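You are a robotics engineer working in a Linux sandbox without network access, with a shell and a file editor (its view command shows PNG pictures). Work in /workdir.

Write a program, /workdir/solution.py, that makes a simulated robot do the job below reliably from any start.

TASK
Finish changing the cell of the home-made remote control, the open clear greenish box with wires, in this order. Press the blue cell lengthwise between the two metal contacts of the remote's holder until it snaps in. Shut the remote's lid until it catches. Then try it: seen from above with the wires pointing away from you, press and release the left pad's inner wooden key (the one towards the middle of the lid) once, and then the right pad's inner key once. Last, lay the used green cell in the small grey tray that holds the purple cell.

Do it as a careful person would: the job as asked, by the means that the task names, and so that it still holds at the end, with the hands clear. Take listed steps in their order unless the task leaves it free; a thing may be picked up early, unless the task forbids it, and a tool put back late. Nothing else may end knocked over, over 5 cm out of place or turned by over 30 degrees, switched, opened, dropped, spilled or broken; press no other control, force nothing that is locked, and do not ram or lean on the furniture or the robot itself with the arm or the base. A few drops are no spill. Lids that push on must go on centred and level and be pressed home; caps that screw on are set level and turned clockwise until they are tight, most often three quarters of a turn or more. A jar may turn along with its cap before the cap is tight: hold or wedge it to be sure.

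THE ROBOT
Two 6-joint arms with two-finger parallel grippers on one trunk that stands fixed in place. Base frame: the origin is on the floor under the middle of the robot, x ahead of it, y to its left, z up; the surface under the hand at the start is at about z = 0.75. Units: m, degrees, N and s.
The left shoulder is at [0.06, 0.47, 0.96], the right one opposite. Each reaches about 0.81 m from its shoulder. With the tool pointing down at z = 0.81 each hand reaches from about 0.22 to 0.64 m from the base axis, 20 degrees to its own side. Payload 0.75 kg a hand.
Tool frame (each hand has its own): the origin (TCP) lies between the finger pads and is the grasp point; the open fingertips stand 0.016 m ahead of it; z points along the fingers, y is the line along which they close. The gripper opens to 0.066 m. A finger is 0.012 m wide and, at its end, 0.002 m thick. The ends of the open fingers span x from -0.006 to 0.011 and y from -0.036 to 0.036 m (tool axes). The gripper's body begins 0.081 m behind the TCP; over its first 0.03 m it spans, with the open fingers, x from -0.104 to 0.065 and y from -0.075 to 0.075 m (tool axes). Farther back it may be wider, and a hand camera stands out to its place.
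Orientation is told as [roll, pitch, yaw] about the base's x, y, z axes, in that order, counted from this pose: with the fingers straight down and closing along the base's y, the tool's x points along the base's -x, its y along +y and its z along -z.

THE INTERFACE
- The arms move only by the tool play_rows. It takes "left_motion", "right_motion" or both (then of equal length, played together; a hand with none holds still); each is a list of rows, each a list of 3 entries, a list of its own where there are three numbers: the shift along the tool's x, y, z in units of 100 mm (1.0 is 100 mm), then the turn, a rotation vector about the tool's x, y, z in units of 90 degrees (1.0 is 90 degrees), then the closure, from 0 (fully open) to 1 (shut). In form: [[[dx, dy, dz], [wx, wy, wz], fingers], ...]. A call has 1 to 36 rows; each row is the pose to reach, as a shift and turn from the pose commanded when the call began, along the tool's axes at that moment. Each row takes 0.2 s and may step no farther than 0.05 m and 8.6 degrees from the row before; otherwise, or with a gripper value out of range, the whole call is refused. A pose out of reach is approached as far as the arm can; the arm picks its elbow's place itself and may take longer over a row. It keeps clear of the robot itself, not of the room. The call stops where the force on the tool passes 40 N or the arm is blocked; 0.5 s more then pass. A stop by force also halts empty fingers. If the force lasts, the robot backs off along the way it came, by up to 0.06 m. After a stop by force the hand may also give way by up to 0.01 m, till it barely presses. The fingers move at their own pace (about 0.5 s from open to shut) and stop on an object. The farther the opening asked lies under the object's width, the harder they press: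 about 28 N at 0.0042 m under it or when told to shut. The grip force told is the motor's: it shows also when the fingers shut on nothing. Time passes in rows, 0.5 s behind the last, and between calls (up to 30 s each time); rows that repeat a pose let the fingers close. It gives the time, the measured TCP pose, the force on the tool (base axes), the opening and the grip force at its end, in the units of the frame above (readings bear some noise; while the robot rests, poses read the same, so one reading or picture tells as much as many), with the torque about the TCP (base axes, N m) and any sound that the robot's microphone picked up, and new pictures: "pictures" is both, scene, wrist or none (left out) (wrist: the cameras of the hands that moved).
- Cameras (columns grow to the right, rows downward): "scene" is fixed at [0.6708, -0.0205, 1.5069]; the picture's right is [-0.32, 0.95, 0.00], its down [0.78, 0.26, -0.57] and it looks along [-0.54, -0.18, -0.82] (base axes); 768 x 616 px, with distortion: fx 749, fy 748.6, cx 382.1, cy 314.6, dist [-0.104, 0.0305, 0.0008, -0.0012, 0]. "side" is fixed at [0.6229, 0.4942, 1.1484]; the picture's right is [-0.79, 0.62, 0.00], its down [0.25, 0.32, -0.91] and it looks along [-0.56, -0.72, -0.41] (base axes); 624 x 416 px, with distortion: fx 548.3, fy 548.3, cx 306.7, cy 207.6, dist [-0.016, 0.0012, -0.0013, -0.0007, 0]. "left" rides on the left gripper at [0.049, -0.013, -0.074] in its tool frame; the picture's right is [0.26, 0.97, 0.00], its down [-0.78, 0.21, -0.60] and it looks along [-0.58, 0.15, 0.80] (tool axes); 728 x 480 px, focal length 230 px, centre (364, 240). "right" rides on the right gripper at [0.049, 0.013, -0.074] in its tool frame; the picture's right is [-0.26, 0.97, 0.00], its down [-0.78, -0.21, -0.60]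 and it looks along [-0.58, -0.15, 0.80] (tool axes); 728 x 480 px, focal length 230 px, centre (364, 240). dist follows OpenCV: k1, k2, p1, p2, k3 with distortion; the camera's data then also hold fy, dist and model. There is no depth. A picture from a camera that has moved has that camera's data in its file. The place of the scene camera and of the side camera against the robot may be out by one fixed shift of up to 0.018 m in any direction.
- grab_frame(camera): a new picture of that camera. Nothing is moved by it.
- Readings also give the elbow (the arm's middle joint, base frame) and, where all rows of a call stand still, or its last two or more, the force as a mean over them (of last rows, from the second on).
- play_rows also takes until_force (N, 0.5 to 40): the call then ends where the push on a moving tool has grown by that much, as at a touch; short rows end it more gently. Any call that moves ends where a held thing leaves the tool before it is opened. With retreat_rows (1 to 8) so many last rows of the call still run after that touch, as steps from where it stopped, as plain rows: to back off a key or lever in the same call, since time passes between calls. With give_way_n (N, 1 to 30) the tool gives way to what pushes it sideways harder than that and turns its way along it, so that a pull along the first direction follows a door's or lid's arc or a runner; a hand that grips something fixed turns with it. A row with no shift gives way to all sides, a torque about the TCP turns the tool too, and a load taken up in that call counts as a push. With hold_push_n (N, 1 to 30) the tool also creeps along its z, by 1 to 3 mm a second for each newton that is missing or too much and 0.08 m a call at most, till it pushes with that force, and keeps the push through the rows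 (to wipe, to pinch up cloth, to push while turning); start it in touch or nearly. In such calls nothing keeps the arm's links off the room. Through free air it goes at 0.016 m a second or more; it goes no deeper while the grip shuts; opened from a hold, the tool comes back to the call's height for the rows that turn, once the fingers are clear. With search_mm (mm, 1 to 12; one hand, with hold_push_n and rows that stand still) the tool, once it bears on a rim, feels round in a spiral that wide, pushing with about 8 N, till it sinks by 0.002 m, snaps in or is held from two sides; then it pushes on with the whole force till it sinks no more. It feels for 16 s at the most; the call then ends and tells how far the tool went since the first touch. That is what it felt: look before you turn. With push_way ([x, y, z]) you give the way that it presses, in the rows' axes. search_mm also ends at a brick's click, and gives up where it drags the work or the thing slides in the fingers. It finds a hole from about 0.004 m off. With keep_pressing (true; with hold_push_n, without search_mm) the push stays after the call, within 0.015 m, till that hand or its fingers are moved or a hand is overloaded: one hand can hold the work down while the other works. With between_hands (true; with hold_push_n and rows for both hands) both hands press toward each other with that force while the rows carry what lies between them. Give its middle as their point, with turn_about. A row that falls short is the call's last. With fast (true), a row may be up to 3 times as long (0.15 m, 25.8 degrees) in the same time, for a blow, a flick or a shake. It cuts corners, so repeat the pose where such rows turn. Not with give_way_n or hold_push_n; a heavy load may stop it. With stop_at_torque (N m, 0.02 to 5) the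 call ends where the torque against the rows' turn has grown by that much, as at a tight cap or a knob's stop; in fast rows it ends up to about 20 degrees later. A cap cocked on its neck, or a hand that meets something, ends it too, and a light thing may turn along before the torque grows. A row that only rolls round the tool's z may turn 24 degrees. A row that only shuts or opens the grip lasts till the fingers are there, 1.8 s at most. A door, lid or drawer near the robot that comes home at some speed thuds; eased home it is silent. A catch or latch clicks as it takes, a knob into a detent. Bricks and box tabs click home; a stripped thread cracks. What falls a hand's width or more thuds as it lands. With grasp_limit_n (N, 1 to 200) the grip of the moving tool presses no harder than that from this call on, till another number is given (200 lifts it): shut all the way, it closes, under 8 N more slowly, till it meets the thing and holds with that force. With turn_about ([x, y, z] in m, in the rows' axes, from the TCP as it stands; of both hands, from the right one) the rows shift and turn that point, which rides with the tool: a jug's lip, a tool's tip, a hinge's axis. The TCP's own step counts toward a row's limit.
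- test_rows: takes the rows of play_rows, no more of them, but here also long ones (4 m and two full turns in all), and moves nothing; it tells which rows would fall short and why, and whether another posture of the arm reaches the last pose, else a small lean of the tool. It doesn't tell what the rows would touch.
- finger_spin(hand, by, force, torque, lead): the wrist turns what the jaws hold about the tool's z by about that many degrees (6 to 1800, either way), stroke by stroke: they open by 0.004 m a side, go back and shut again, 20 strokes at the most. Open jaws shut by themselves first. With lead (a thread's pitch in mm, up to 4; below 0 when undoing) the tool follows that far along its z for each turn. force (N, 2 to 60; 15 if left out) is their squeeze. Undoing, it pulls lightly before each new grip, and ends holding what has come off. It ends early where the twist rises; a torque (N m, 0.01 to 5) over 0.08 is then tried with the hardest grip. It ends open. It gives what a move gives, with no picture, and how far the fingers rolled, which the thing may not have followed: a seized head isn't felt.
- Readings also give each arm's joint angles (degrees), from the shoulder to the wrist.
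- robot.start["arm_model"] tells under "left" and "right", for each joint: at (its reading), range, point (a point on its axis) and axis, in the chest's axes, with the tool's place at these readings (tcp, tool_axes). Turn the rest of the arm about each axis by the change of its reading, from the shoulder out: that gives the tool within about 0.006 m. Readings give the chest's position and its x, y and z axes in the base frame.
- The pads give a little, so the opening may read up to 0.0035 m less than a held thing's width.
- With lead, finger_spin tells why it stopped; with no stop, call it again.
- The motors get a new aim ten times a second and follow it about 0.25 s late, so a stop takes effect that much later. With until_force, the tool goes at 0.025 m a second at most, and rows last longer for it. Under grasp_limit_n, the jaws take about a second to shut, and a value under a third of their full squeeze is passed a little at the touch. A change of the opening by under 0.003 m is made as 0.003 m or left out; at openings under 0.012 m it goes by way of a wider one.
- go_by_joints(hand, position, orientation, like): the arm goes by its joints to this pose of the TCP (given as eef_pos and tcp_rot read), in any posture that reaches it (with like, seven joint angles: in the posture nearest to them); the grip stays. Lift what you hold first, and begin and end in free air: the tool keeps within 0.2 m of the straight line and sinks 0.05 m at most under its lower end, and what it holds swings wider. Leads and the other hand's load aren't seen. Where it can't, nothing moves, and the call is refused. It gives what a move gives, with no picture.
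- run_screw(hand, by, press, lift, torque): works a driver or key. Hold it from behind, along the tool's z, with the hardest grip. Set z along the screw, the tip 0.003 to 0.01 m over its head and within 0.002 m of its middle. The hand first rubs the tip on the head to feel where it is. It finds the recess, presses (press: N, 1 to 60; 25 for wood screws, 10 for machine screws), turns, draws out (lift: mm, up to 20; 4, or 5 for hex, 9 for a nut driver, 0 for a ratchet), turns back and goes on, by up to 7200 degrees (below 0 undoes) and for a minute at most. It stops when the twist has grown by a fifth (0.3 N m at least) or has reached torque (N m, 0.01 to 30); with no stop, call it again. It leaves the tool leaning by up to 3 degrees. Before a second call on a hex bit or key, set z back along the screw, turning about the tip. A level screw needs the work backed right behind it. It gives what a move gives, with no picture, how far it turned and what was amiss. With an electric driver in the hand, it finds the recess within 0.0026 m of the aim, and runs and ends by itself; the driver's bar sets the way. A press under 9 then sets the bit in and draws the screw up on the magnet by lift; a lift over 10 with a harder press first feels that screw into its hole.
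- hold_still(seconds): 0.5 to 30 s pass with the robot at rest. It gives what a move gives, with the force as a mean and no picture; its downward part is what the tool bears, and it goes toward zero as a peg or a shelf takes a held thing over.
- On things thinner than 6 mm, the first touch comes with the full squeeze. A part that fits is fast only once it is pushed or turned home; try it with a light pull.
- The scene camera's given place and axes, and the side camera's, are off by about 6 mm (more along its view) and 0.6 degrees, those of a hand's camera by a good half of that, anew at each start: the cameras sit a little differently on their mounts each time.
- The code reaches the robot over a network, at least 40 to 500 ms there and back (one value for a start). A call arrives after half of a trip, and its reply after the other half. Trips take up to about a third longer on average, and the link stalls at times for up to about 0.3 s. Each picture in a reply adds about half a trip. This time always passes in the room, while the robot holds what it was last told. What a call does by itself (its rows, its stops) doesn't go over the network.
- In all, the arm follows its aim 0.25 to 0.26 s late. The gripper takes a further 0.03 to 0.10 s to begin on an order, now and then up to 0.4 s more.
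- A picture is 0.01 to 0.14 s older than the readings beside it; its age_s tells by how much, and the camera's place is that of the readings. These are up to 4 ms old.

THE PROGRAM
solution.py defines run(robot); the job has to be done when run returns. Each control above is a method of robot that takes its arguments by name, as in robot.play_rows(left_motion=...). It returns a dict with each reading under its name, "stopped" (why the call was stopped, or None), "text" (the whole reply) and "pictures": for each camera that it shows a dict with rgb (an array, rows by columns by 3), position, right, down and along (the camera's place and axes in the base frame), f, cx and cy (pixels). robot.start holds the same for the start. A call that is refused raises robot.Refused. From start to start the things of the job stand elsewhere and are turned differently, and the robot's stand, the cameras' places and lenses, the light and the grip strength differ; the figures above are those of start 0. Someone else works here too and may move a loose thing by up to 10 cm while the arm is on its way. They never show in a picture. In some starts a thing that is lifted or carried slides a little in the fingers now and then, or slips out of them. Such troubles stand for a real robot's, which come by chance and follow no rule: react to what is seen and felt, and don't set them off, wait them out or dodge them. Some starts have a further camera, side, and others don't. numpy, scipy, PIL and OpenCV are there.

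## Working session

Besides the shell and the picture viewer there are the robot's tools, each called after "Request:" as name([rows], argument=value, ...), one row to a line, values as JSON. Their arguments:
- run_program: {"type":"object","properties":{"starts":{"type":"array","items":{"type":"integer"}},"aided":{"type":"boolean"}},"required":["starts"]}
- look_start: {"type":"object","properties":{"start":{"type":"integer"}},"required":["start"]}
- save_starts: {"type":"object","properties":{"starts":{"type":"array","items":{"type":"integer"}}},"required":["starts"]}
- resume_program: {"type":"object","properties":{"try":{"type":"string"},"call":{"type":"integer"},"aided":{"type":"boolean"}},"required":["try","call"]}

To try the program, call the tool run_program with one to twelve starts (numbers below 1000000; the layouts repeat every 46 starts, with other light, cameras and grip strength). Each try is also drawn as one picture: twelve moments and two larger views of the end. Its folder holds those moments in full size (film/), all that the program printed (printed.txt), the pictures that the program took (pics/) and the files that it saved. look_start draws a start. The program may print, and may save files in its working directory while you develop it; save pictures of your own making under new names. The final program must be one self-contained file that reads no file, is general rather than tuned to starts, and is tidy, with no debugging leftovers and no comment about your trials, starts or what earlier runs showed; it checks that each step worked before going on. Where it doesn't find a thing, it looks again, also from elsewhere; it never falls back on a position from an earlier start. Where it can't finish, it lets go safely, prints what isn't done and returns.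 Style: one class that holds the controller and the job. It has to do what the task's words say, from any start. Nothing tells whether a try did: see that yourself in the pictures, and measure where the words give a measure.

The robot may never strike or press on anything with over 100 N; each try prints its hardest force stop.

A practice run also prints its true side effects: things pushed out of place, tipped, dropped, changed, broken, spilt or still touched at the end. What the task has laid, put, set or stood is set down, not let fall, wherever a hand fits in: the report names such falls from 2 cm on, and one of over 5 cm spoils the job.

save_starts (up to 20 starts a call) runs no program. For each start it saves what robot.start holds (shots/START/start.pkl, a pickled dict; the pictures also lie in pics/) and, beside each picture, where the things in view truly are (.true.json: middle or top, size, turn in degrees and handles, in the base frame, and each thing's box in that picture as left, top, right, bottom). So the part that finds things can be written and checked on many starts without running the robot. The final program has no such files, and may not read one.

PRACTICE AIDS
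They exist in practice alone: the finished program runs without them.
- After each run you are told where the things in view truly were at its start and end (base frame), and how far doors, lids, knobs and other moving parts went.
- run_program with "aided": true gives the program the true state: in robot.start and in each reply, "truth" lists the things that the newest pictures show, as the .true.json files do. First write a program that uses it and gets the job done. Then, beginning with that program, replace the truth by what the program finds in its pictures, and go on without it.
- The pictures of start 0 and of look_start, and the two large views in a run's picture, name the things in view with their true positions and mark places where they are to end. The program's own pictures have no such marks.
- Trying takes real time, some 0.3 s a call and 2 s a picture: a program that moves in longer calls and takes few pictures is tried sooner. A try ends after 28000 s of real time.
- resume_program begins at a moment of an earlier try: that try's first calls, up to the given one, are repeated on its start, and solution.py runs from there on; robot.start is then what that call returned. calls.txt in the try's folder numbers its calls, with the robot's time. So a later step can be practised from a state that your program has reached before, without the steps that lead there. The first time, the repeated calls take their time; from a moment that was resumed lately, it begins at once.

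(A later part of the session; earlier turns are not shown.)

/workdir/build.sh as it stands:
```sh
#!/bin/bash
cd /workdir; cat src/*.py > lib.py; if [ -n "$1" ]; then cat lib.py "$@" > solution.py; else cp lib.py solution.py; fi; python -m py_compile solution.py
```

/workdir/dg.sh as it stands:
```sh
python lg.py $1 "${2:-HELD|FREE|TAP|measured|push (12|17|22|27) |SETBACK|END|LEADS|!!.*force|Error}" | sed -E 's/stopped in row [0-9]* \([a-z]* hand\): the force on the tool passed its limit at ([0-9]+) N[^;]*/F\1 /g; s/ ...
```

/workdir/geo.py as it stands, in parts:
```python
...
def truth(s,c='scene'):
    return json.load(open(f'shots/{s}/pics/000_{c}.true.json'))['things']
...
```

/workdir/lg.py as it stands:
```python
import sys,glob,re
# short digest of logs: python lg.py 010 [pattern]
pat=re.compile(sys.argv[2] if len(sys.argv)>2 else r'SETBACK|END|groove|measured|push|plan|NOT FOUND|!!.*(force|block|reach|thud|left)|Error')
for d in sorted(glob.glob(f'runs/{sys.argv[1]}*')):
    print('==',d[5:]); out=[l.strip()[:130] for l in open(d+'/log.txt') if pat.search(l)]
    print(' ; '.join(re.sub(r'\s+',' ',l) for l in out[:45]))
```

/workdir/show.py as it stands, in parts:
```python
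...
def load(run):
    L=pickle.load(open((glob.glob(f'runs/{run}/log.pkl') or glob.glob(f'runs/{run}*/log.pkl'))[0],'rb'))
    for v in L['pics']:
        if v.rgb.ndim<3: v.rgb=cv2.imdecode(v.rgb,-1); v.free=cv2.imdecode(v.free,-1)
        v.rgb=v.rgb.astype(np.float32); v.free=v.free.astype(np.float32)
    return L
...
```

Request:
run_program(starts=[76,78,79,80,81,82,83,84,85,117], aided=true)

```text
start 76: the program ran to its end; ended at 255 s after 183 calls; force stops 0; side effects: none; picture: runs/068_start76/film.png
truly, at the start (base frame, m): remote control middle [0.432, -0.137, 0.761], turned 68.0 degrees; remote control lid middle [0.49, -0.161, 0.791], turned to 121.6 degrees (shut 0.0, open 125.0); left pad inner key middle [0.491, -0.18, 0.793], slid to -0.0 (shut 0.0, open 0.002); right pad inner key middle [0.507, -0.143, 0.795], slid to -0.0 (shut 0.0, open 0.002); lithium cell middle [0.306, -0.049, 0.757], turned 20.0 degrees; cell tray top [0.39, 0.05, 0.753], turned -90.0 degrees; lithium cell middle [0.414, 0.05, 0.761], turned -89.0 degrees; cell tray middle [0.39, 0.05, 0.757], turned -90.0 degrees; blue and red wire middle [0.406, -0.033, 0.759]; green and black wire middle [0.404, -0.034, 0.758]; near gear motor middle [0.422, -0.033, 0.757], turned -93.0 degrees; blue and red wire middle [0.425, -0.051, 0.759]; green and black wire middle [0.425, -0.051, 0.758]; far gear motor middle [0.348, -0.07, 0.755], turned -121.0 degrees; near small motor middle [0.417, -0.056, 0.758], turned -110.0 degrees; near small motor flag middle [0.422, -0.057, 0.758], turned to 0.0 degrees (shut 0.0, open 360.0)
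truly, at the end (base frame, m): remote control middle [0.427, -0.139, 0.76], turned 66.0 degrees; remote control lid middle [0.428, -0.14, 0.77], turned to -0.0 degrees (shut 0.0, open 125.0); left pad inner key middle [0.415, -0.154, 0.775], slid to -0.0 (shut 0.0, open 0.002); right pad inner key middle [0.43, -0.116, 0.775], slid to -0.0 (shut 0.0, open 0.002); lithium cell middle [0.388, 0.047, 0.761], turned -90.0 degrees; cell tray top [0.388, 0.05, 0.753], turned -90.0 degrees; craft stick offcut middle [0.425, 0.45, 0.751], turned -18.0 degrees; spare motor middle [0.435, -0.46, 0.758], turned -30.0 degrees; wire snippet middle [0.46, -0.429, 0.751], turned -70.0 degrees; spare motor middle [0.44, -0.56, 0.758], turned -110.0 degrees; solder coil middle [0.49, -0.49, 0.754], turned -90.0 degrees; craft stick offcut middle [0.425, 0.252, 0.751], turned 10.0 degrees; cardboard plate middle [0.5, 0.34, 0.751], turned -86.0 degrees; cardboard plate middle [0.5, 0.52, 0.751], turned -97.0 degrees; left pad outer key middle [0.402, -0.178, 0.775], slid to -0.0 (shut 0.0, open 0.002); left pad reverse key middle [0.421, -0.171, 0.775], slid to -0.0 (shut 0.0, open 0.002)
truly, parts that move: remote control lid turns from 0 (shut) to 125 (open) degrees: 121.6 at the start, -0 to 125 on the way, -0 at the end; left pad inner key slides from 0 (shut) to 2 (open) mm: -0 at the start, -0 to 1.5 on the way, -0 at the end; right pad inner key slides from 0 (shut) to 2 (open) mm: -0 at the start, -0 to 1.5 on the way, -0 at the end; near small motor flag turns from 0 (shut) to 360 (open) degrees: 0 at the start, 0 to 44879.3 on the way, 44879.3 at the end; left pad outer key slides from 0 (shut) to 2 (open) mm: -0 at the start, -0 to -0 on the way, -0 at the end; left pad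 forward key slides from 0 (shut) to 2 (open) mm: -0 at the start, -0 to -0 on the way, -0 at the end; left pad reverse key slides from 0 (shut) to 2 (open) mm: -0 at the start, -0 to -0 on the way, -0 at the end; right pad forward key slides from 0 (shut) to 2 (open) mm: -0 at the start, -0 to -0 on the way, -0 at the end
The job is done.

start 78: the program ran to its end; ended at 264 s after 160 calls; force stops 0; side effects: none; picture: runs/068_start78/film.png
truly, at the start (base frame, m): remote control middle [0.435, -0.034, 0.76], turned -126.0 degrees; remote control lid middle [0.386, 0.003, 0.792], turned to 120.2 degrees (shut 0.0, open 125.0); left pad inner key middle [0.39, 0.021, 0.795], slid to -0.0 (shut 0.0, open 0.002); right pad inner key middle [0.366, -0.011, 0.797], slid to -0.0 (shut 0.0, open 0.002); lithium cell middle [0.29, 0.106, 0.757], turned -118.0 degrees; cell tray top [0.39, 0.15, 0.753], turned -90.0 degrees; left pad forward key middle [0.392, 0.036, 0.808], slid to -0.0 (shut 0.0, open 0.002); near gear motor flag middle [0.398, -0.128, 0.755], turned to 0.0 degrees (shut 0.0, open 360.0); lithium cell middle [0.35, -0.12, 0.757], turned -90.0 degrees; near gear motor middle [0.42, -0.135, 0.755], turned 75.0 degrees; right pad forward key middle [0.353, -0.017, 0.809], slid to -0.0 (shut 0.0, open 0.002); right pad outer key middle [0.351, -0.031, 0.796], slid to -0.0 (shut 0.0, open 0.002); near small motor middle [0.428, -0.116, 0.758], turned 57.0 degrees; near small motor flag middle [0.424, -0.113, 0.758], turned to 0.0 degrees (shut 0.0, open 360.0); left pad outer key middle [0.406, 0.044, 0.797], slid to -0.0 (shut 0.0, open 0.002); right pad reverse key middle [0.364, -0.025, 0.785], slid to -0.0 (shut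 0.0, open 0.002)
truly, at the end (base frame, m): remote control middle [0.438, -0.048, 0.76], turned -125.0 degrees; remote control lid middle [0.437, -0.046, 0.77], turned to -0.0 degrees (shut 0.0, open 125.0); left pad inner key middle [0.453, -0.036, 0.775], slid to -0.0 (shut 0.0, open 0.002); right pad inner key middle [0.431, -0.07, 0.775], slid to -0.0 (shut 0.0, open 0.002); lithium cell middle [0.39, 0.147, 0.761], turned 89.0 degrees; cell tray top [0.39, 0.15, 0.753], turned -90.0 degrees; spare motor middle [0.44, -0.46, 0.758], turned -110.0 degrees; spare motor middle [0.435, -0.36, 0.758], turned -30.0 degrees; craft stick offcut middle [0.425, 0.352, 0.751], turned 10.0 degrees; craft stick offcut middle [0.425, 0.55, 0.751], turned -18.0 degrees; solder coil middle [0.49, -0.39, 0.754], turned -90.0 degrees; cardboard plate middle [0.5, 0.44, 0.751], turned -86.0 degrees; craft stick middle [0.49, 0.316, 0.751], turned -82.0 degrees; craft stick middle [0.504, 0.289, 0.751], turned -87.0 degrees; craft stick middle [0.497, 0.262, 0.751], turned -80.0 degrees; craft stick middle [0.49, 0.235, 0.751], turned -87.0 degrees
truly, parts that move: remote control lid turns from 0 (shut) to 125 (open) degrees: 120.2 at the start, -0 to 122.6 on the way, -0 at the end; left pad inner key slides from 0 (shut) to 2 (open) mm: -0 at the start, -0 to 1.5 on the way, -0 at the end; right pad inner key slides from 0 (shut) to 2 (open) mm: -0 at the start, -0 to 1.5 on the way, -0 at the end; left pad forward key slides from 0 (shut) to 2 (open) mm: -0 at the start, -0 to -0 on the way, -0 at the end; near gear motor flag turns from 0 (shut) to 360 (open) degrees: 0 at the start, 0 to 0 on the way, 0 at the end; right pad forward key slides from 0 (shut) to 2 (open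) mm: -0 at the start, -0 to -0 on the way, -0 at the end; right pad outer key slides from 0 (shut) to 2 (open) mm: -0 at the start, -0 to -0 on the way, -0 at the end; near small motor flag turns from 0 (shut) to 360 (open) degrees: 0 at the start, 0 to 53521.6 on the way, 53521.6 at the end
The job is done.

start 79: the program ran to its end; ended at 275 s after 194 calls; force stops 0; side effects: none; picture: runs/068_start79/film.png
truly, at the start (base frame, m): remote control middle [0.502, 0.052, 0.76], turned -139.0 degrees; remote control lid middle [0.462, 0.099, 0.792], turned to 120.2 degrees (shut 0.0, open 125.0); left pad inner key middle [0.471, 0.116, 0.795], slid to -0.0 (shut 0.0, open 0.002); right pad inner key middle [0.44, 0.09, 0.797], slid to -0.0 (shut 0.0, open 0.002); lithium cell middle [0.312, 0.03, 0.757], turned 28.0 degrees; cell tray top [0.39, 0.1, 0.753], turned -90.0 degrees; left pad forward key middle [0.476, 0.13, 0.808], slid to -0.0 (shut 0.0, open 0.002); right pad forward key middle [0.425, 0.087, 0.809], slid to -0.0 (shut 0.0, open 0.002); left pad outer key middle [0.491, 0.135, 0.797], slid to -0.0 (shut 0.0, open 0.002); craft stick offcut middle [0.425, 0.302, 0.751], turned 10.0 degrees; left pad reverse key middle [0.485, 0.12, 0.785], slid to -0.0 (shut 0.0, open 0.002); right pad outer key middle [0.421, 0.074, 0.796], slid to -0.0 (shut 0.0, open 0.002); craft stick middle [0.49, 0.266, 0.751], turned -82.0 degrees; craft stick middle [0.497, 0.212, 0.751], turned -80.0 degrees; craft stick middle [0.49, 0.185, 0.751], turned -87.0 degrees; right pad reverse key middle [0.435, 0.077, 0.785], slid to -0.0 (shut 0.0, open 0.002)
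truly, at the end (base frame, m): remote control middle [0.498, 0.051, 0.76], turned -138.0 degrees; remote control lid middle [0.498, 0.053, 0.77], turned to -0.0 degrees (shut 0.0, open 125.0); left pad inner key middle [0.515, 0.06, 0.775], slid to -0.0 (shut 0.0, open 0.002); right pad inner key middle [0.486, 0.032, 0.775], slid to -0.0 (shut 0.0, open 0.002); lithium cell middle [0.391, 0.098, 0.761], turned -90.0 degrees; cell tray top [0.39, 0.1, 0.753], turned -90.0 degrees; spare motor middle [0.435, -0.41, 0.758], turned -30.0 degrees; craft stick offcut middle [0.425, 0.5, 0.751], turned -18.0 degrees; spare motor middle [0.44, -0.51, 0.758], turned -110.0 degrees; craft stick offcut middle [0.425, 0.302, 0.751], turned 10.0 degrees; solder coil middle [0.49, -0.44, 0.754], turned -90.0 degrees; cardboard plate middle [0.5, 0.39, 0.751], turned -86.0 degrees; craft stick middle [0.49, 0.266, 0.751], turned -82.0 degrees; cardboard plate middle [0.5, 0.57, 0.751], turned -97.0 degrees; brass tip cleaner middle [0.575, -0.415, 0.761], turned -90.0 degrees; craft stick middle [0.504, 0.239, 0.751], turned -87.0 degrees
truly, parts that move: remote control lid turns from 0 (shut) to 125 (open) degrees: 120.2 at the start, -0 to 121.4 on the way, -0 at the end; left pad inner key slides from 0 (shut) to 2 (open) mm: -0 at the start, -0 to 1.5 on the way, -0 at the end; right pad inner key slides from 0 (shut) to 2 (open) mm: -0 at the start, -0 to 1.5 on the way, -0 at the end; left pad forward key slides from 0 (shut) to 2 (open) mm: -0 at the start, -0 to -0 on the way, -0 at the end; right pad forward key slides from 0 (shut) to 2 (open) mm: -0 at the start, -0 to -0 on the way, -0 at the end; left pad outer key slides from 0 (shut) to 2 (open) mm: -0 at the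 start, -0 to -0 on the way, -0 at the end; left pad reverse key slides from 0 (shut) to 2 (open) mm: -0 at the start, -0 to -0 on the way, -0 at the end; right pad outer key slides from 0 (shut) to 2 (open) mm: -0 at the start, -0 to -0 on the way, -0 at the end
The job is done.

start 80: the program ran to its end; ended at 282 s after 163 calls; force stops 0; side effects: none; picture: runs/068_start80/film.png
truly, at the start (base frame, m): remote control middle [0.453, -0.006, 0.761], turned -19.0 degrees; remote control lid middle [0.431, -0.065, 0.791], turned to 120.8 degrees (shut 0.0, open 125.0); left pad inner key middle [0.412, -0.067, 0.794], slid to -0.0 (shut 0.0, open 0.002); right pad inner key middle [0.45, -0.081, 0.795], slid to -0.0 (shut 0.0, open 0.002); lithium cell middle [0.292, 0.056, 0.757], turned -129.0 degrees; cell tray top [0.39, 0.1, 0.753], turned -90.0 degrees; left pad forward key middle [0.397, -0.069, 0.806], slid to -0.0 (shut 0.0, open 0.002); right pad forward key middle [0.459, -0.092, 0.807], slid to -0.0 (shut 0.0, open 0.002); lithium cell middle [0.35, -0.17, 0.757], turned -90.0 degrees; left pad outer key middle [0.385, -0.058, 0.795], slid to -0.0 (shut 0.0, open 0.002); right pad outer key middle [0.473, -0.089, 0.795], slid to -0.0 (shut 0.0, open 0.002); left pad reverse key middle [0.401, -0.056, 0.783], slid to -0.0 (shut 0.0, open 0.002); right pad reverse key middle [0.463, -0.078, 0.784], slid to -0.0 (shut 0.0, open 0.002); cell tray middle [0.39, 0.1, 0.757], turned -90.0 degrees; lithium cell middle [0.414, 0.1, 0.761], turned -89.0 degrees; spare motor middle [0.435, -0.41, 0.758], turned -30.0 degrees
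truly, at the end (base frame, m): remote control middle [0.452, -0.001, 0.76], turned -20.0 degrees; remote control lid middle [0.451, -0.003, 0.77], turned to -0.0 degrees (shut 0.0, open 125.0); left pad inner key middle [0.436, 0.01, 0.775], slid to -0.0 (shut 0.0, open 0.002); right pad inner key middle [0.475, -0.003, 0.775], slid to -0.0 (shut 0.0, open 0.002); lithium cell middle [0.39, 0.097, 0.761], turned -90.0 degrees; cell tray top [0.39, 0.1, 0.753], turned -90.0 degrees; spare motor middle [0.435, -0.41, 0.758], turned -30.0 degrees; craft stick offcut middle [0.425, 0.5, 0.751], turned -18.0 degrees; spare motor middle [0.44, -0.51, 0.758], turned -110.0 degrees; craft stick offcut middle [0.425, 0.302, 0.751], turned 10.0 degrees; solder coil middle [0.49, -0.44, 0.754], turned -90.0 degrees; cardboard plate middle [0.5, 0.39, 0.751], turned -86.0 degrees; craft stick middle [0.49, 0.266, 0.751], turned -82.0 degrees; cardboard plate middle [0.5, 0.57, 0.751], turned -97.0 degrees; brass tip cleaner middle [0.575, -0.415, 0.761], turned -90.0 degrees; craft stick middle [0.504, 0.239, 0.751], turned -87.0 degrees
truly, parts that move: remote control lid turns from 0 (shut) to 125 (open) degrees: 120.8 at the start, -0 to 124.4 on the way, -0 at the end; left pad inner key slides from 0 (shut) to 2 (open) mm: -0 at the start, -0 to 1.5 on the way, -0 at the end; right pad inner key slides from 0 (shut) to 2 (open) mm: -0 at the start, -0 to 1.5 on the way, -0 at the end; left pad forward key slides from 0 (shut) to 2 (open) mm: -0 at the start, -0 to -0 on the way, -0 at the end; right pad forward key slides from 0 (shut) to 2 (open) mm: -0 at the start, -0 to -0 on the way, -0 at the end; left pad outer key slides from 0 (shut) to 2 (open) mm: -0 at the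 start, -0 to -0 on the way, -0 at the end; right pad outer key slides from 0 (shut) to 2 (open) mm: -0 at the start, -0 to -0 on the way, -0 at the end; left pad reverse key slides from 0 (shut) to 2 (open) mm: -0 at the start, -0 to -0 on the way, -0 at the end
The job is done.

start 81: the program ran to its end; ended at 340 s after 186 calls; force stops 1, the hardest at 40 N; side effects: none; picture: runs/068_start81/film.png
truly, at the start (base frame, m): remote control middle [0.487, -0.105, 0.76], turned 161.0 degrees; remote control lid middle [0.509, -0.047, 0.792], turned to 120.3 degrees (shut 0.0, open 125.0); left pad inner key middle [0.528, -0.046, 0.795], slid to -0.0 (shut 0.0, open 0.002); right pad inner key middle [0.49, -0.032, 0.797], slid to -0.0 (shut 0.0, open 0.002); lithium cell middle [0.36, 0.0, 0.757], turned -55.0 degrees; cell tray top [0.44, 0.05, 0.753], turned -90.0 degrees; lithium cell middle [0.399, -0.22, 0.757], turned -90.0 degrees; green and black wire middle [0.447, -0.24, 0.758]; blue and red wire middle [0.448, -0.24, 0.757]; green and black wire middle [0.442, -0.198, 0.754]; blue and red wire middle [0.442, -0.199, 0.753]; far gear motor middle [0.424, -0.189, 0.755], turned -28.0 degrees; far small motor middle [0.445, -0.188, 0.758], turned -21.0 degrees; far small motor flag middle [0.447, -0.183, 0.758], turned to 0.0 degrees (shut 0.0, open 360.0); far gear motor flag middle [0.434, -0.169, 0.755], turned to -0.0 degrees (shut 0.0, open 360.0); near small motor middle [0.407, -0.121, 0.758], turned -19.0 degrees
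truly, at the end (base frame, m): remote control middle [0.474, -0.117, 0.76], turned 162.0 degrees; remote control lid middle [0.476, -0.116, 0.77], turned to -0.0 degrees (shut 0.0, open 125.0); left pad inner key middle [0.49, -0.128, 0.775], slid to -0.0 (shut 0.0, open 0.002); right pad inner key middle [0.451, -0.117, 0.775], slid to -0.0 (shut 0.0, open 0.002); lithium cell middle [0.439, 0.053, 0.761], turned -92.0 degrees; cell tray top [0.44, 0.05, 0.753], turned -90.0 degrees; craft stick offcut middle [0.475, 0.45, 0.751], turned -18.0 degrees; spare motor middle [0.485, -0.46, 0.758], turned -30.0 degrees; green and black wire middle [0.442, -0.248, 0.758]; blue and red wire middle [0.443, -0.248, 0.757]; spare motor middle [0.49, -0.56, 0.758], turned -110.0 degrees; craft stick offcut middle [0.475, 0.252, 0.751], turned 10.0 degrees; solder coil middle [0.54, -0.49, 0.754], turned -90.0 degrees; blue and red wire middle [0.438, -0.205, 0.753]; green and black wire middle [0.438, -0.204, 0.754]; cardboard plate middle [0.55, 0.34, 0.751], turned -86.0 degrees
truly, parts that move: remote control lid turns from 0 (shut) to 125 (open) degrees: 120.3 at the start, -0 to 124.6 on the way, -0 at the end; left pad inner key slides from 0 (shut) to 2 (open) mm: -0 at the start, -0 to 1.5 on the way, -0 at the end; right pad inner key slides from 0 (shut) to 2 (open) mm: -0 at the start, -0 to 1.5 on the way, -0 at the end; far small motor flag turns from 0 (shut) to 360 (open) degrees: 0 at the start, 0 to 0 on the way, 0 at the end; far gear motor flag turns from 0 (shut) to 360 (open) degrees: -0 at the start, -0 to -0 on the way, -0 at the end; left pad forward key slides from 0 (shut) to 2 (open) mm: -0 at the start, -0 to -0 on the way, -0 at the end; right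 pad forward key slides from 0 (shut) to 2 (open) mm: -0 at the start, -0 to -0 on the way, -0 at the end; left pad reverse key slides from 0 (shut) to 2 (open) mm: -0 at the start, -0 to -0 on the way, -0 at the end
Setback: the green cell has moved.
The job is done.

start 82: the program ran to its end; ended at 275 s after 176 calls; force stops 0; side effects: none; picture: runs/068_start82/film.png
truly, at the start (base frame, m): remote control middle [0.421, -0.132, 0.76], turned -101.0 degrees; remote control lid middle [0.361, -0.119, 0.792], turned to 120.2 degrees (shut 0.0, open 125.0); left pad inner key middle [0.357, -0.101, 0.795], slid to -0.0 (shut 0.0, open 0.002); right pad inner key middle [0.348, -0.14, 0.797], slid to -0.0 (shut 0.0, open 0.002); lithium cell middle [0.305, -0.007, 0.757], turned 118.0 degrees; cell tray top [0.39, 0.1, 0.753], turned -90.0 degrees; left pad forward key middle [0.353, -0.086, 0.808], slid to -0.0 (shut 0.0, open 0.002); left pad outer key middle [0.362, -0.073, 0.797], slid to -0.0 (shut 0.0, open 0.002); right pad forward key middle [0.339, -0.151, 0.809], slid to -0.0 (shut 0.0, open 0.002); lithium cell middle [0.414, 0.1, 0.761], turned -89.0 degrees; right pad outer key middle [0.344, -0.164, 0.796], slid to -0.0 (shut 0.0, open 0.002); cell tray middle [0.39, 0.1, 0.757], turned -90.0 degrees; left pad reverse key middle [0.366, -0.088, 0.785], slid to -0.0 (shut 0.0, open 0.002); right pad reverse key middle [0.353, -0.153, 0.785], slid to -0.0 (shut 0.0, open 0.002); near gear motor flag middle [0.426, -0.233, 0.755], turned to 0.0 degrees (shut 0.0, open 360.0); near gear motor middle [0.449, -0.23, 0.755], turned 99.0 degrees
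truly, at the end (base frame, m): remote control middle [0.4, -0.138, 0.76], turned -113.0 degrees; remote control lid middle [0.399, -0.137, 0.77], turned to -0.0 degrees (shut 0.0, open 125.0); left pad inner key middle [0.412, -0.123, 0.775], slid to -0.0 (shut 0.0, open 0.002); right pad inner key middle [0.397, -0.161, 0.775], slid to -0.0 (shut 0.0, open 0.002); lithium cell middle [0.389, 0.102, 0.761], turned 89.0 degrees; cell tray top [0.39, 0.1, 0.753], turned -90.0 degrees; spare motor middle [0.435, -0.41, 0.758], turned -30.0 degrees; wire snippet middle [0.415, -0.469, 0.751], turned -20.0 degrees; spare motor middle [0.44, -0.51, 0.758], turned -110.0 degrees; wire snippet middle [0.46, -0.379, 0.751], turned -70.0 degrees; craft stick offcut middle [0.425, 0.302, 0.751], turned 10.0 degrees; solder coil middle [0.49, -0.44, 0.754], turned -90.0 degrees; near gear motor flag middle [0.427, -0.233, 0.755], turned to 0.0 degrees (shut 0.0, open 360.0); right pad outer key middle [0.387, -0.184, 0.775], slid to -0.0 (shut 0.0, open 0.002); near gear motor middle [0.449, -0.23, 0.755], turned 99.0 degrees; craft stick middle [0.49, 0.266, 0.751], turned -82.0 degrees
truly, parts that move: remote control lid turns from 0 (shut) to 125 (open) degrees: 120.2 at the start, -0 to 120.2 on the way, -0 at the end; left pad inner key slides from 0 (shut) to 2 (open) mm: -0 at the start, -0 to 1.5 on the way, -0 at the end; right pad inner key slides from 0 (shut) to 2 (open) mm: -0 at the start, -0 to 1.5 on the way, -0 at the end; left pad forward key slides from 0 (shut) to 2 (open) mm: -0 at the start, -0 to -0 on the way, -0 at the end; left pad outer key slides from 0 (shut) to 2 (open) mm: -0 at the start, -0 to -0 on the way, -0 at the end; right pad forward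 key slides from 0 (shut) to 2 (open) mm: -0 at the start, -0 to -0 on the way, -0 at the end; right pad outer key slides from 0 (shut) to 2 (open) mm: -0 at the start, -0 to -0 on the way, -0 at the end; left pad reverse key slides from 0 (shut) to 2 (open) mm: -0 at the start, -0 to -0 on the way, -0 at the end
Setback: the blue cell has moved.
The job is done.

start 83: the program ran to its end; ended at 295 s after 176 calls; force stops 2, the hardest at 40 N; side effects: none; picture: runs/068_start83/film.png
truly, at the start (base frame, m): remote control middle [0.412, 0.004, 0.76], turned -36.0 degrees; remote control lid middle [0.375, -0.045, 0.792], turned to 120.2 degrees (shut 0.0, open 125.0); left pad inner key middle [0.357, -0.041, 0.795], slid to -0.0 (shut 0.0, open 0.002); right pad inner key middle [0.389, -0.065, 0.797], slid to -0.0 (shut 0.0, open 0.002); lithium cell middle [0.303, 0.071, 0.757], turned -138.0 degrees; cell tray top [0.39, 0.15, 0.753], turned -90.0 degrees; right pad forward key middle [0.395, -0.078, 0.809], slid to -0.0 (shut 0.0, open 0.002); left pad forward key middle [0.342, -0.039, 0.808], slid to -0.0 (shut 0.0, open 0.002); right pad outer key middle [0.409, -0.08, 0.796], slid to -0.0 (shut 0.0, open 0.002); cell tray middle [0.39, 0.15, 0.757], turned -90.0 degrees; lithium cell middle [0.414, 0.15, 0.761], turned -89.0 degrees; left pad outer key middle [0.334, -0.025, 0.797], slid to -0.0 (shut 0.0, open 0.002); right pad reverse key middle [0.403, -0.067, 0.785], slid to -0.0 (shut 0.0, open 0.002); left pad reverse key middle [0.349, -0.028, 0.785], slid to -0.0 (shut 0.0, open 0.002); lithium cell middle [0.35, -0.12, 0.757], turned -90.0 degrees; far small motor flag middle [0.472, 0.068, 0.758], turned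 to -0.0 degrees (shut 0.0, open 360.0)
truly, at the end (base frame, m): remote control middle [0.422, 0.007, 0.76], turned -34.0 degrees; remote control lid middle [0.421, 0.006, 0.77], turned to -0.0 degrees (shut 0.0, open 125.0); left pad inner key middle [0.41, 0.022, 0.775], slid to -0.0 (shut 0.0, open 0.002); right pad inner key middle [0.444, 0.001, 0.775], slid to -0.0 (shut 0.0, open 0.002); lithium cell middle [0.391, 0.149, 0.761], turned 90.0 degrees; cell tray top [0.391, 0.15, 0.753], turned -90.0 degrees; craft stick offcut middle [0.425, 0.352, 0.751], turned 10.0 degrees; spare motor middle [0.44, -0.46, 0.758], turned -110.0 degrees; spare motor middle [0.435, -0.36, 0.758], turned -30.0 degrees; craft stick offcut middle [0.425, 0.55, 0.751], turned -18.0 degrees; cardboard plate middle [0.5, 0.44, 0.751], turned -86.0 degrees; solder coil middle [0.49, -0.39, 0.754], turned -90.0 degrees; craft stick middle [0.49, 0.316, 0.751], turned -82.0 degrees; craft stick middle [0.504, 0.289, 0.751], turned -87.0 degrees; craft stick middle [0.497, 0.262, 0.751], turned -80.0 degrees; pliers middle [0.455, -0.632, 0.756], turned -78.0 degrees
truly, parts that move: remote control lid turns from 0 (shut) to 125 (open) degrees: 120.2 at the start, -0 to 122.2 on the way, -0 at the end; left pad inner key slides from 0 (shut) to 2 (open) mm: -0 at the start, -0 to 1.5 on the way, -0 at the end; right pad inner key slides from 0 (shut) to 2 (open) mm: -0 at the start, -0 to 1.5 on the way, -0 at the end; right pad forward key slides from 0 (shut) to 2 (open) mm: -0 at the start, -0 to -0 on the way, -0 at the end; left pad forward key slides from 0 (shut) to 2 (open) mm: -0 at the start, -0 to -0 on the way, -0 at the end; right pad outer key slides from 0 (shut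) to 2 (open) mm: -0 at the start, -0 to -0 on the way, -0 at the end; left pad outer key slides from 0 (shut) to 2 (open) mm: -0 at the start, -0 to -0 on the way, -0 at the end; right pad reverse key slides from 0 (shut) to 2 (open) mm: -0 at the start, -0 to -0 on the way, -0 at the end
Setback: the right arm was stopped (stopped in row 4 (right hand): the force on the tool passed its limit at 40 N (the readings are from after the stop); the commanded pose is now the measured one).
The job is done.

start 84: the program ran to its end; ended at 344 s after 181 calls; force stops 0; side effects: none; picture: runs/068_start84/film.png
truly, at the start (base frame, m): remote control middle [0.477, -0.172, 0.76], turned -85.0 degrees; remote control lid middle [0.416, -0.176, 0.792], turned to 120.2 degrees (shut 0.0, open 125.0); left pad inner key middle [0.407, -0.159, 0.795], slid to -0.0 (shut 0.0, open 0.002); right pad inner key middle [0.409, -0.199, 0.797], slid to -0.0 (shut 0.0, open 0.002); lithium cell middle [0.382, 0.019, 0.757], turned 24.0 degrees; cell tray top [0.44, 0.1, 0.753], turned -90.0 degrees; right pad forward key middle [0.403, -0.213, 0.809], slid to -0.0 (shut 0.0, open 0.002); right pad outer key middle [0.412, -0.224, 0.796], slid to -0.0 (shut 0.0, open 0.002); right pad reverse key middle [0.417, -0.211, 0.785], slid to -0.0 (shut 0.0, open 0.002); left pad outer key middle [0.404, -0.131, 0.797], slid to -0.0 (shut 0.0, open 0.002); left pad forward key middle [0.399, -0.146, 0.808], slid to -0.0 (shut 0.0, open 0.002); cell tray middle [0.44, 0.1, 0.757], turned -90.0 degrees; lithium cell middle [0.464, 0.1, 0.761], turned -89.0 degrees; left pad reverse key middle [0.412, -0.145, 0.785], slid to -0.0 (shut 0.0, open 0.002); lithium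 cell middle [0.4, -0.17, 0.757], turned -90.0 degrees; near gear motor flag middle [0.51, -0.268, 0.755], turned to 0.0 degrees (shut 0.0, open 360.0)
truly, at the end (base frame, m): remote control middle [0.514, -0.175, 0.76], turned -85.0 degrees; remote control lid middle [0.512, -0.174, 0.77], turned to -0.0 degrees (shut 0.0, open 125.0); left pad inner key middle [0.517, -0.156, 0.775], slid to -0.0 (shut 0.0, open 0.002); right pad inner key middle [0.522, -0.197, 0.775], slid to -0.0 (shut 0.0, open 0.002); lithium cell middle [0.44, 0.098, 0.761], turned -90.0 degrees; cell tray top [0.44, 0.1, 0.753], turned -90.0 degrees; spare motor middle [0.485, -0.41, 0.758], turned -30.0 degrees; craft stick offcut middle [0.475, 0.5, 0.751], turned -18.0 degrees; spare motor middle [0.49, -0.51, 0.758], turned -110.0 degrees; craft stick offcut middle [0.475, 0.302, 0.751], turned 10.0 degrees; solder coil middle [0.54, -0.44, 0.754], turned -90.0 degrees; cardboard plate middle [0.55, 0.39, 0.751], turned -86.0 degrees; near gear motor flag middle [0.508, -0.265, 0.755], turned to 0.0 degrees (shut 0.0, open 360.0); near gear motor middle [0.53, -0.261, 0.755], turned 101.0 degrees; right pad reverse key middle [0.509, -0.21, 0.775], slid to -0.0 (shut 0.0, open 0.002); right pad outer key middle [0.523, -0.221, 0.775], slid to -0.0 (shut 0.0, open 0.002)
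truly, parts that move: remote control lid turns from 0 (shut) to 125 (open) degrees: 120.2 at the start, -0 to 122.3 on the way, -0 at the end; left pad inner key slides from 0 (shut) to 2 (open) mm: -0 at the start, -0 to 1.5 on the way, -0 at the end; right pad inner key slides from 0 (shut) to 2 (open) mm: -0 at the start, -0 to 1.5 on the way, -0 at the end; right pad forward key slides from 0 (shut) to 2 (open) mm: -0 at the start, -0 to -0 on the way, -0 at the end; right pad outer key slides from 0 (shut) to 2 (open) mm: -0 at the start, -0 to -0 on the way, -0 at the end; right pad reverse key slides from 0 (shut) to 2 (open) mm: -0 at the start, -0 to -0 on the way, -0 at the end; left pad outer key slides from 0 (shut) to 2 (open) mm: -0 at the start, -0 to -0 on the way, -0 at the end; left pad forward key slides from 0 (shut) to 2 (open) mm: -0 at the start, -0 to -0 on the way, -0 at the end
The job is done.

start 85: the program ran to its end; ended at 230 s after 171 calls; force stops 0; side effects: none; picture: runs/068_start85/film.png
truly, at the start (base frame, m): remote control middle [0.473, -0.072, 0.76], turned 134.0 degrees; remote control lid middle [0.518, -0.03, 0.792], turned to 120.2 degrees (shut 0.0, open 125.0); left pad inner key middle [0.535, -0.037, 0.795], slid to -0.0 (shut 0.0, open 0.002); right pad inner key middle [0.508, -0.008, 0.797], slid to -0.0 (shut 0.0, open 0.002); lithium cell middle [0.35, -0.014, 0.757], turned -96.0 degrees; cell tray top [0.44, 0.05, 0.753], turned -90.0 degrees; right pad forward key middle [0.504, 0.006, 0.809], slid to -0.0 (shut 0.0, open 0.002); right pad outer key middle [0.491, 0.01, 0.796], slid to -0.0 (shut 0.0, open 0.002); lithium cell middle [0.464, 0.05, 0.761], turned -89.0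 degrees; cell tray middle [0.44, 0.05, 0.757], turned -90.0 degrees; right pad reverse key middle [0.495, -0.004, 0.785], slid to -0.0 (shut 0.0, open 0.002); craft stick middle [0.54, 0.135, 0.751], turned -87.0 degrees; craft stick offcut middle [0.475, 0.252, 0.751], turned 10.0 degrees; near gear motor flag middle [0.387, -0.019, 0.755], turned to 0.0 degrees (shut 0.0, open 360.0); craft stick middle [0.547, 0.162, 0.751], turned -80.0 degrees; near gear motor middle [0.377, -0.039, 0.755], turned -26.0 degrees
truly, at the end (base frame, m): remote control middle [0.475, -0.082, 0.76], turned 132.0 degrees; remote control lid middle [0.477, -0.082, 0.77], turned to -0.0 degrees (shut 0.0, open 125.0); left pad inner key middle [0.484, -0.099, 0.775], slid to -0.0 (shut 0.0, open 0.002); right pad inner key middle [0.456, -0.07, 0.775], slid to -0.0 (shut 0.0, open 0.002); lithium cell middle [0.438, 0.046, 0.761], turned 90.0 degrees; cell tray top [0.44, 0.05, 0.753], turned -90.0 degrees; craft stick offcut middle [0.475, 0.45, 0.751], turned -18.0 degrees; spare motor middle [0.485, -0.46, 0.758], turned -30.0 degrees; spare motor middle [0.49, -0.56, 0.758], turned -110.0 degrees; craft stick offcut middle [0.475, 0.252, 0.751], turned 10.0 degrees; solder coil middle [0.54, -0.49, 0.754], turned -90.0 degrees; cardboard plate middle [0.55, 0.34, 0.751], turned -86.0 degrees; cardboard plate middle [0.55, 0.52, 0.751], turned -97.0 degrees; green and black wire middle [0.335, -0.136, 0.753]; blue and red wire middle [0.335, -0.135, 0.753]; blue and red wire middle [0.368, -0.128, 0.753]
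truly, parts that move: remote control lid turns from 0 (shut) to 125 (open) degrees: 120.2 at the start, -0 to 122.7 on the way, -0 at the end; left pad inner key slides from 0 (shut) to 2 (open) mm: -0 at the start, -0 to 1.5 on the way, -0 at the end; right pad inner key slides from 0 (shut) to 2 (open) mm: -0 at the start, -0 to 1.5 on the way, -0 at the end; right pad forward key slides from 0 (shut) to 2 (open) mm: -0 at the start, -0 to -0 on the way, -0 at the end; right pad outer key slides from 0 (shut) to 2 (open) mm: -0 at the start, -0 to -0 on the way, -0 at the end; right pad reverse key slides from 0 (shut) to 2 (open) mm: -0 at the start, -0 to -0 on the way, -0 at the end; near gear motor flag turns from 0 (shut) to 360 (open) degrees: 0 at the start, 0 to 0 on the way, 0 at the end; far small motor flag turns from 0 (shut) to 360 (open) degrees: -0 at the start, -0 to -0 on the way, -0 at the end
The job is done.

start 117: the program ran to its end; ended at 379 s after 218 calls; force stops 0; side effects: none; picture: runs/068_start117/film.png
truly, at the start (base frame, m): remote control middle [0.565, 0.044, 0.76], turned -57.0 degrees; remote control lid middle [0.513, 0.012, 0.792], turned to 120.2 degrees (shut 0.0, open 125.0); left pad inner key middle [0.497, 0.023, 0.795], slid to -0.0 (shut 0.0, open 0.002); right pad inner key middle [0.519, -0.012, 0.797], slid to -0.0 (shut 0.0, open 0.002); lithium cell middle [0.296, 0.055, 0.757], turned 142.0 degrees; cell tray top [0.39, 0.1, 0.753], turned -90.0 degrees; lithium cell middle [0.414, 0.1, 0.761], turned -89.0 degrees; cell tray middle [0.39, 0.1, 0.757], turned -90.0 degrees; left pad outer key middle [0.482, 0.045, 0.797], slid to -0.0 (shut 0.0, open 0.002); left pad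 forward key middle [0.484, 0.03, 0.808], slid to -0.0 (shut 0.0, open 0.002); craft stick middle [0.49, 0.185, 0.751], turned -87.0 degrees; left pad reverse key middle [0.495, 0.038, 0.785], slid to -0.0 (shut 0.0, open 0.002); craft stick middle [0.497, 0.212, 0.751], turned -80.0 degrees; craft stick middle [0.504, 0.239, 0.751], turned -87.0 degrees; craft stick offcut middle [0.425, 0.302, 0.751], turned 10.0 degrees; craft stick middle [0.49, 0.266, 0.751], turned -82.0 degrees
truly, at the end (base frame, m): remote control middle [0.562, 0.059, 0.76], turned -62.0 degrees; remote control lid middle [0.561, 0.059, 0.77], turned to -0.0 degrees (shut 0.0, open 125.0); left pad inner key middle [0.558, 0.078, 0.775], slid to -0.0 (shut 0.0, open 0.002); right pad inner key middle [0.579, 0.043, 0.775], slid to -0.0 (shut 0.0, open 0.002); lithium cell middle [0.391, 0.099, 0.761], turned -90.0 degrees; cell tray top [0.39, 0.1, 0.753], turned -90.0 degrees; spare motor middle [0.435, -0.41, 0.758], turned -30.0 degrees; craft stick offcut middle [0.425, 0.5, 0.751], turned -18.0 degrees; spare motor middle [0.44, -0.51, 0.758], turned -110.0 degrees; craft stick offcut middle [0.425, 0.302, 0.751], turned 10.0 degrees; solder coil middle [0.49, -0.44, 0.754], turned -90.0 degrees; cardboard plate middle [0.5, 0.39, 0.751], turned -86.0 degrees; craft stick middle [0.49, 0.266, 0.751], turned -82.0 degrees; cardboard plate middle [0.5, 0.57, 0.751], turned -97.0 degrees; craft stick middle [0.504, 0.239, 0.751], turned -87.0 degrees; brass tip cleaner middle [0.575, -0.415, 0.761], turned -90.0 degrees
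truly, parts that move: remote control lid turns from 0 (shut) to 125 (open) degrees: 120.2 at the start, -0 to 124.9 on the way, -0 at the end; left pad inner key slides from 0 (shut) to 2 (open) mm: -0 at the start, -0 to 1.5 on the way, -0 at the end; right pad inner key slides from 0 (shut) to 2 (open) mm: -0 at the start, -0 to 1.5 on the way, -0 at the end; left pad outer key slides from 0 (shut) to 2 (open) mm: -0 at the start, -0 to -0 on the way, -0 at the end; left pad forward key slides from 0 (shut) to 2 (open) mm: -0 at the start, -0 to -0 on the way, -0 at the end; left pad reverse key slides from 0 (shut) to 2 (open) mm: -0 at the start, -0 to -0 on the way, -0 at the end; right pad forward key slides from 0 (shut) to 2 (open) mm: -0 at the start, -0 to -0 on the way, -0 at the end; right pad outer key slides from 0 (shut) to 2 (open) mm: -0 at the start, -0 to -0 on the way, -0 at the end
The job is done.
```

```bash
cd /workdir; ./dg.sh 068 'TAP' 200 | grep -v '^==' | sed 's/TAP //g; s/ gap[0-9]*//g' | tr '\n' '|'; echo; cat > flags.py <<'E'
import sys,glob,pickle
from lib import *
for r in sys.argv[1:]:
  for d in sorted(glob.glob(f'runs/{r}*')):
    try: L=pickle.load(open(d+'/log.pkl','rb'))
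    except Exception as e: continue
    taps=[c['t'] for c in L['calls'] if 'click, click' in (c['r'].get('heard') or '')]
    out=[]
    for n in ('near small motor flag','far small motor flag','near gear motor flag','far gear motor flag'):
        seen=[]; last=None
        for v in L['pics']:
            t=v.truth.get(n)
            if t is not None and t is not last: seen.append((v.t,t['now'])); last=t
        after=[(round(t),round(x)) for t,x in seen if taps and t>taps[0]-1]
        out.append(f"{n[:6]} {after[:1]+after[1:][-1:]}")
    print(d[5:],[round(t) for t in taps],*out)
E
python flags.py 055 058 068
```

```text
[2, 0] L23 F25 ; [2, 0] L34 F24|[2, 0] L24 F19 ; [2, 0] L23 F18|[2, 0] L21 F14 ; [2, 0] L20 F18|[2, 0] L17 F24 ; [2, 0] L19 F16|[2, 0] L23 F25 ; [2, 0] L24 F23|[2, 0] L22 F18 ; [2, 0] L21 F19|[2, 0] L19 F16 ; [2, 0] L19 F15|[2, 0] L19 F25 ; [2, 0] L23 F28|[2, 0] L20 F18 ; [2, 0] L19 F16|[2, 0] L22 F18 ; [2, 0] L21 F16|
055_start57 [196, 212] near s [(207, 45207), (254, 45207)] far sm [] near g [(234, 0), (252, 0)] far ge [(207, 0), (208, 0)]
055_start58 [195, 205] near s [(200, 50014), (201, 50014)] far sm [] near g [(212, 0), (225, 0)] far ge [(200, 0), (201, 0)]
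055_start59 [184, 195] near s [(189, 50858), (191, 50858)] far sm [(247, 33451), (262, 33451)] near g [(189, 0)] far ge [(191, 0)]
055_start60 [148, 161] near s [(155, 49104), (222, 49104)] far sm [] near g [(174, 0), (222, 0)] far ge [(155, 0), (201, 0)]
055_start61 [210, 225] near s [] far sm [(219, 0), (315, 53781)] near g [] far ge [(219, 0), (315, 0)]
055_start63 [737, 751] near s [(743, 52937), (747, 52937)] far sm [(765, 52094), (832, 52094)] near g [] far ge [(743, 0), (832, 0)]
055_start64 [157, 173] near s [(226, 40377), (232, 40377)] far sm [(165, 0), (170, 0)] near g [] far ge [(165, 0), (170, 0)]
055_start65 [156, 168] near s [(162, 42089), (223, 42089)] far sm [(201, 30222), (210, 30222)] near g [(183, 0), (223, 0)] far ge [(192, 0), (210, 0)]
058_start62 [193, 209] near s [(204, 45467), (272, 45467)] far sm [] near g [(223, 0), (272, 0)] far ge [(204, 0), (254, 0)]
058_start66 [236, 248] near s [(262, 52547), (302, 52547)] far sm [] near g [(262, 0), (302, 0)] far ge []
058_start67 [205, 215] near s [(209, 48974), (296, 48974)] far sm [] near g [(209, 0), (296, 0)] far ge [(238, 0), (244, 0)]
058_start69 [184, 196] near s [(188, 46506), (249, 46506)] far sm [] near g [(188, 0), (249, 0)] far ge []
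058_start70 [150, 160] near s [] far sm [(154, 0), (156, 0)] near g [] far ge [(154, 0), (194, 0)]
058_start71 [] near s [] far sm [] near g [] far ge []
058_start72 [163, 174] near s [(168, 53392), (170, 53392)] far sm [] near g [(168, 0), (170, 0)] far ge []
058_start73 [227, 238] near s [(232, 53392), (234, 53392)] far sm [] near g [] far ge [(232, 0)]
058_start74 [210, 229] near s [(223, 51573), (225, 51573)] far sm [] near g [(223, 0), (277, 0)] far ge []
058_start75 [274, 286] near s [(282, 57029)] far sm [(279, 0)] near g [] far ge [(279, 0), (282, 0)]
068_start117 [274, 294] near s [(285, 51197), (289, 51197)] far sm [] near g [] far ge [(285, 0)]
068_start76 [172, 184] near s [(179, 44879), (180, 44879)] far sm [(179, 0), (234, 60472)] near g [(200, 0), (249, 0)] far ge [(214, 0), (243, 0)]
068_start78 [164, 176] near s [(169, 53522), (172, 53522)] far sm [] near g [(169, 0), (172, 0)] far ge []
068_start79 [176, 192] near s [(186, 46701), (258, 46701)] far sm [] near g [(186, 0), (262, 0)] far ge []
068_start80 [193, 205] near s [(198, 43283), (200, 43283)] far sm [(220, 66188), (274, 66188)] near g [] far ge [(198, 0), (274, 0)]
068_start81 [234, 249] near s [(244, 56380), (333, 56380)] far sm [(242, 0)] near g [(264, 0), (333, 0)] far ge [(242, 0), (244, 0)]
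068_start82 [194, 206] near s [(199, 52872), (251, 52872)] far sm [] near g [(199, 0), (231, 0)] far ge []
068_start83 [190, 209] near s [(202, 51118), (205, 51118)] far sm [(225, 56054), (287, 56054)] near g [(202, 0), (205, 0)] far ge [(261, 0), (287, 0)]
068_start84 [227, 239] near s [(232, 57354), (234, 57354)] far sm [] near g [(247, 0), (266, 0)] far ge [(232, 0), (234, 0)]
068_start85 [149, 160] near s [(174, 44362), (222, 44362)] far sm [(154, 0), (156, 0)] near g [(174, 0), (222, 0)] far ge [(154, 0), (202, 0)]
```

```bash
cd /workdir; python - <<'E'
import pickle
from lib import *
L=pickle.load(open('runs/068_start81/log.pkl','rb'))
t=L['pics'][-1].truth
for n in ('far small motor flag','right pad inner key'): print(t[n])
E
tail -2 runs/068_start81/calls.txt; tail -2 runs/068_start85/calls.txt
cat > x25.py <<'E'

def run(robot):
    J=None
    s=int(os.getcwd().split('start')[-1]); p={81:(0.447,-0.19),85:(0.39,-0.11)}[s]
    for yaw in (0,-60,60):
        robot.go_by_joints(hand='right',position=[p[0],p[1],0.87],orientation=[0,0,yaw])
        r=robot.grab_frame(camera='right')
        print([(t['name'],t['now']) for t in r['truth'] if 'flag' in t['name']])
E
./build.sh dbg.py x25.py
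```

```text
{'name': 'far small motor flag', 'centre': [0.445, -0.186, 0.758], 'moves': 'turns', 'axis': [0.37, 0.93, 0.0], 'pivot': [0.445, -0.186, 0.758], 'now': 0.0, 'shut_open': [0.0, 360.0]}
{'name': 'right pad inner key', 'centre': [0.451, -0.117, 0.775], 'moves': 'slides', 'axis': [0.0, 0.0, -1.0], 'now': -0.0, 'shut_open': [0.0, 0.002]}
185 335.8 s play_rows
186 340.1 s play_rows
170 224.5 s play_rows
171 229.5 s play_rows
```

Request:
resume_program(try="068_start81", call=186, aided=true)

```text
start 81: the program ran to its end; ended at 349 s after 6 calls; force stops 1, the hardest at 40 N; side effects: none; picture: runs/069_start81/film.png
truly, at the start (base frame, m): remote control middle [0.487, -0.105, 0.76], turned 161.0 degrees; remote control lid middle [0.509, -0.047, 0.792], turned to 120.3 degrees (shut 0.0, open 125.0); left pad inner key middle [0.528, -0.046, 0.795], slid to -0.0 (shut 0.0, open 0.002); right pad inner key middle [0.49, -0.032, 0.797], slid to -0.0 (shut 0.0, open 0.002); lithium cell middle [0.36, 0.0, 0.757], turned -55.0 degrees; cell tray top [0.44, 0.05, 0.753], turned -90.0 degrees; lithium cell middle [0.399, -0.22, 0.757], turned -90.0 degrees; green and black wire middle [0.447, -0.24, 0.758]; blue and red wire middle [0.448, -0.24, 0.757]; green and black wire middle [0.442, -0.198, 0.754]; blue and red wire middle [0.442, -0.199, 0.753]; far gear motor middle [0.424, -0.189, 0.755], turned -28.0 degrees; far small motor middle [0.445, -0.188, 0.758], turned -21.0 degrees; far small motor flag middle [0.447, -0.183, 0.758], turned to 0.0 degrees (shut 0.0, open 360.0); far gear motor flag middle [0.434, -0.169, 0.755], turned to -0.0 degrees (shut 0.0, open 360.0); near small motor middle [0.407, -0.121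, 0.758], turned -19.0 degrees
truly, at the end (base frame, m): remote control middle [0.474, -0.117, 0.76], turned 162.0 degrees; remote control lid middle [0.476, -0.116, 0.77], turned to -0.0 degrees (shut 0.0, open 125.0); left pad inner key middle [0.49, -0.128, 0.775], slid to -0.0 (shut 0.0, open 0.002); right pad inner key middle [0.451, -0.117, 0.775], slid to -0.0 (shut 0.0, open 0.002); lithium cell middle [0.439, 0.053, 0.761], turned -92.0 degrees; cell tray top [0.44, 0.05, 0.753], turned -90.0 degrees; far small motor middle [0.443, -0.19, 0.758], turned -13.0 degrees; far small motor flag middle [0.444, -0.185, 0.758], turned to 54085.4 degrees (shut 0.0, open 360.0); far gear motor middle [0.424, -0.189, 0.755], turned -21.0 degrees; green and black wire middle [0.438, -0.204, 0.754]; right pad forward key middle [0.435, -0.126, 0.775], slid to -0.0 (shut 0.0, open 0.002); blue and red wire middle [0.438, -0.205, 0.753]; far gear motor flag middle [0.432, -0.168, 0.755], turned to -0.0 degrees (shut 0.0, open 360.0); left pad forward key middle [0.499, -0.145, 0.775], slid to -0.0 (shut 0.0, open 0.002); green and black wire middle [0.442, -0.248, 0.758]; blue and red wire middle [0.443, -0.248, 0.757]
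truly, parts that move: remote control lid turns from 0 (shut) to 125 (open) degrees: 120.3 at the start, -0 to 124.6 on the way, -0 at the end; left pad inner key slides from 0 (shut) to 2 (open) mm: -0 at the start, -0 to 1.5 on the way, -0 at the end; right pad inner key slides from 0 (shut) to 2 (open) mm: -0 at the start, -0 to 1.5 on the way, -0 at the end; far small motor flag turns from 0 (shut) to 360 (open) degrees: 0 at the start, 0 to 54085.4 on the way, 54085.4 at the end; far gear motor flag turns from 0 (shut) to 360 (open) degrees: -0 at the start, -0 to -0 on the way, -0 at the end; left pad forward key slides from 0 (shut) to 2 (open) mm: -0 at the start, -0 to -0 on the way, -0 at the end; right pad forward key slides from 0 (shut) to 2 (open) mm: -0 at the start, -0 to -0 on the way, -0 at the end; left pad reverse key slides from 0 (shut) to 2 (open) mm: -0 at the start, -0 to -0 on the way, -0 at the end
[('far small motor flag', 54085.4), ('far gear motor flag', -0.0)]
[('far small motor flag', 54085.4), ('far gear motor flag', -0.0)]
[('far small motor flag', 54085.4), ('far gear motor flag', -0.0)]
```

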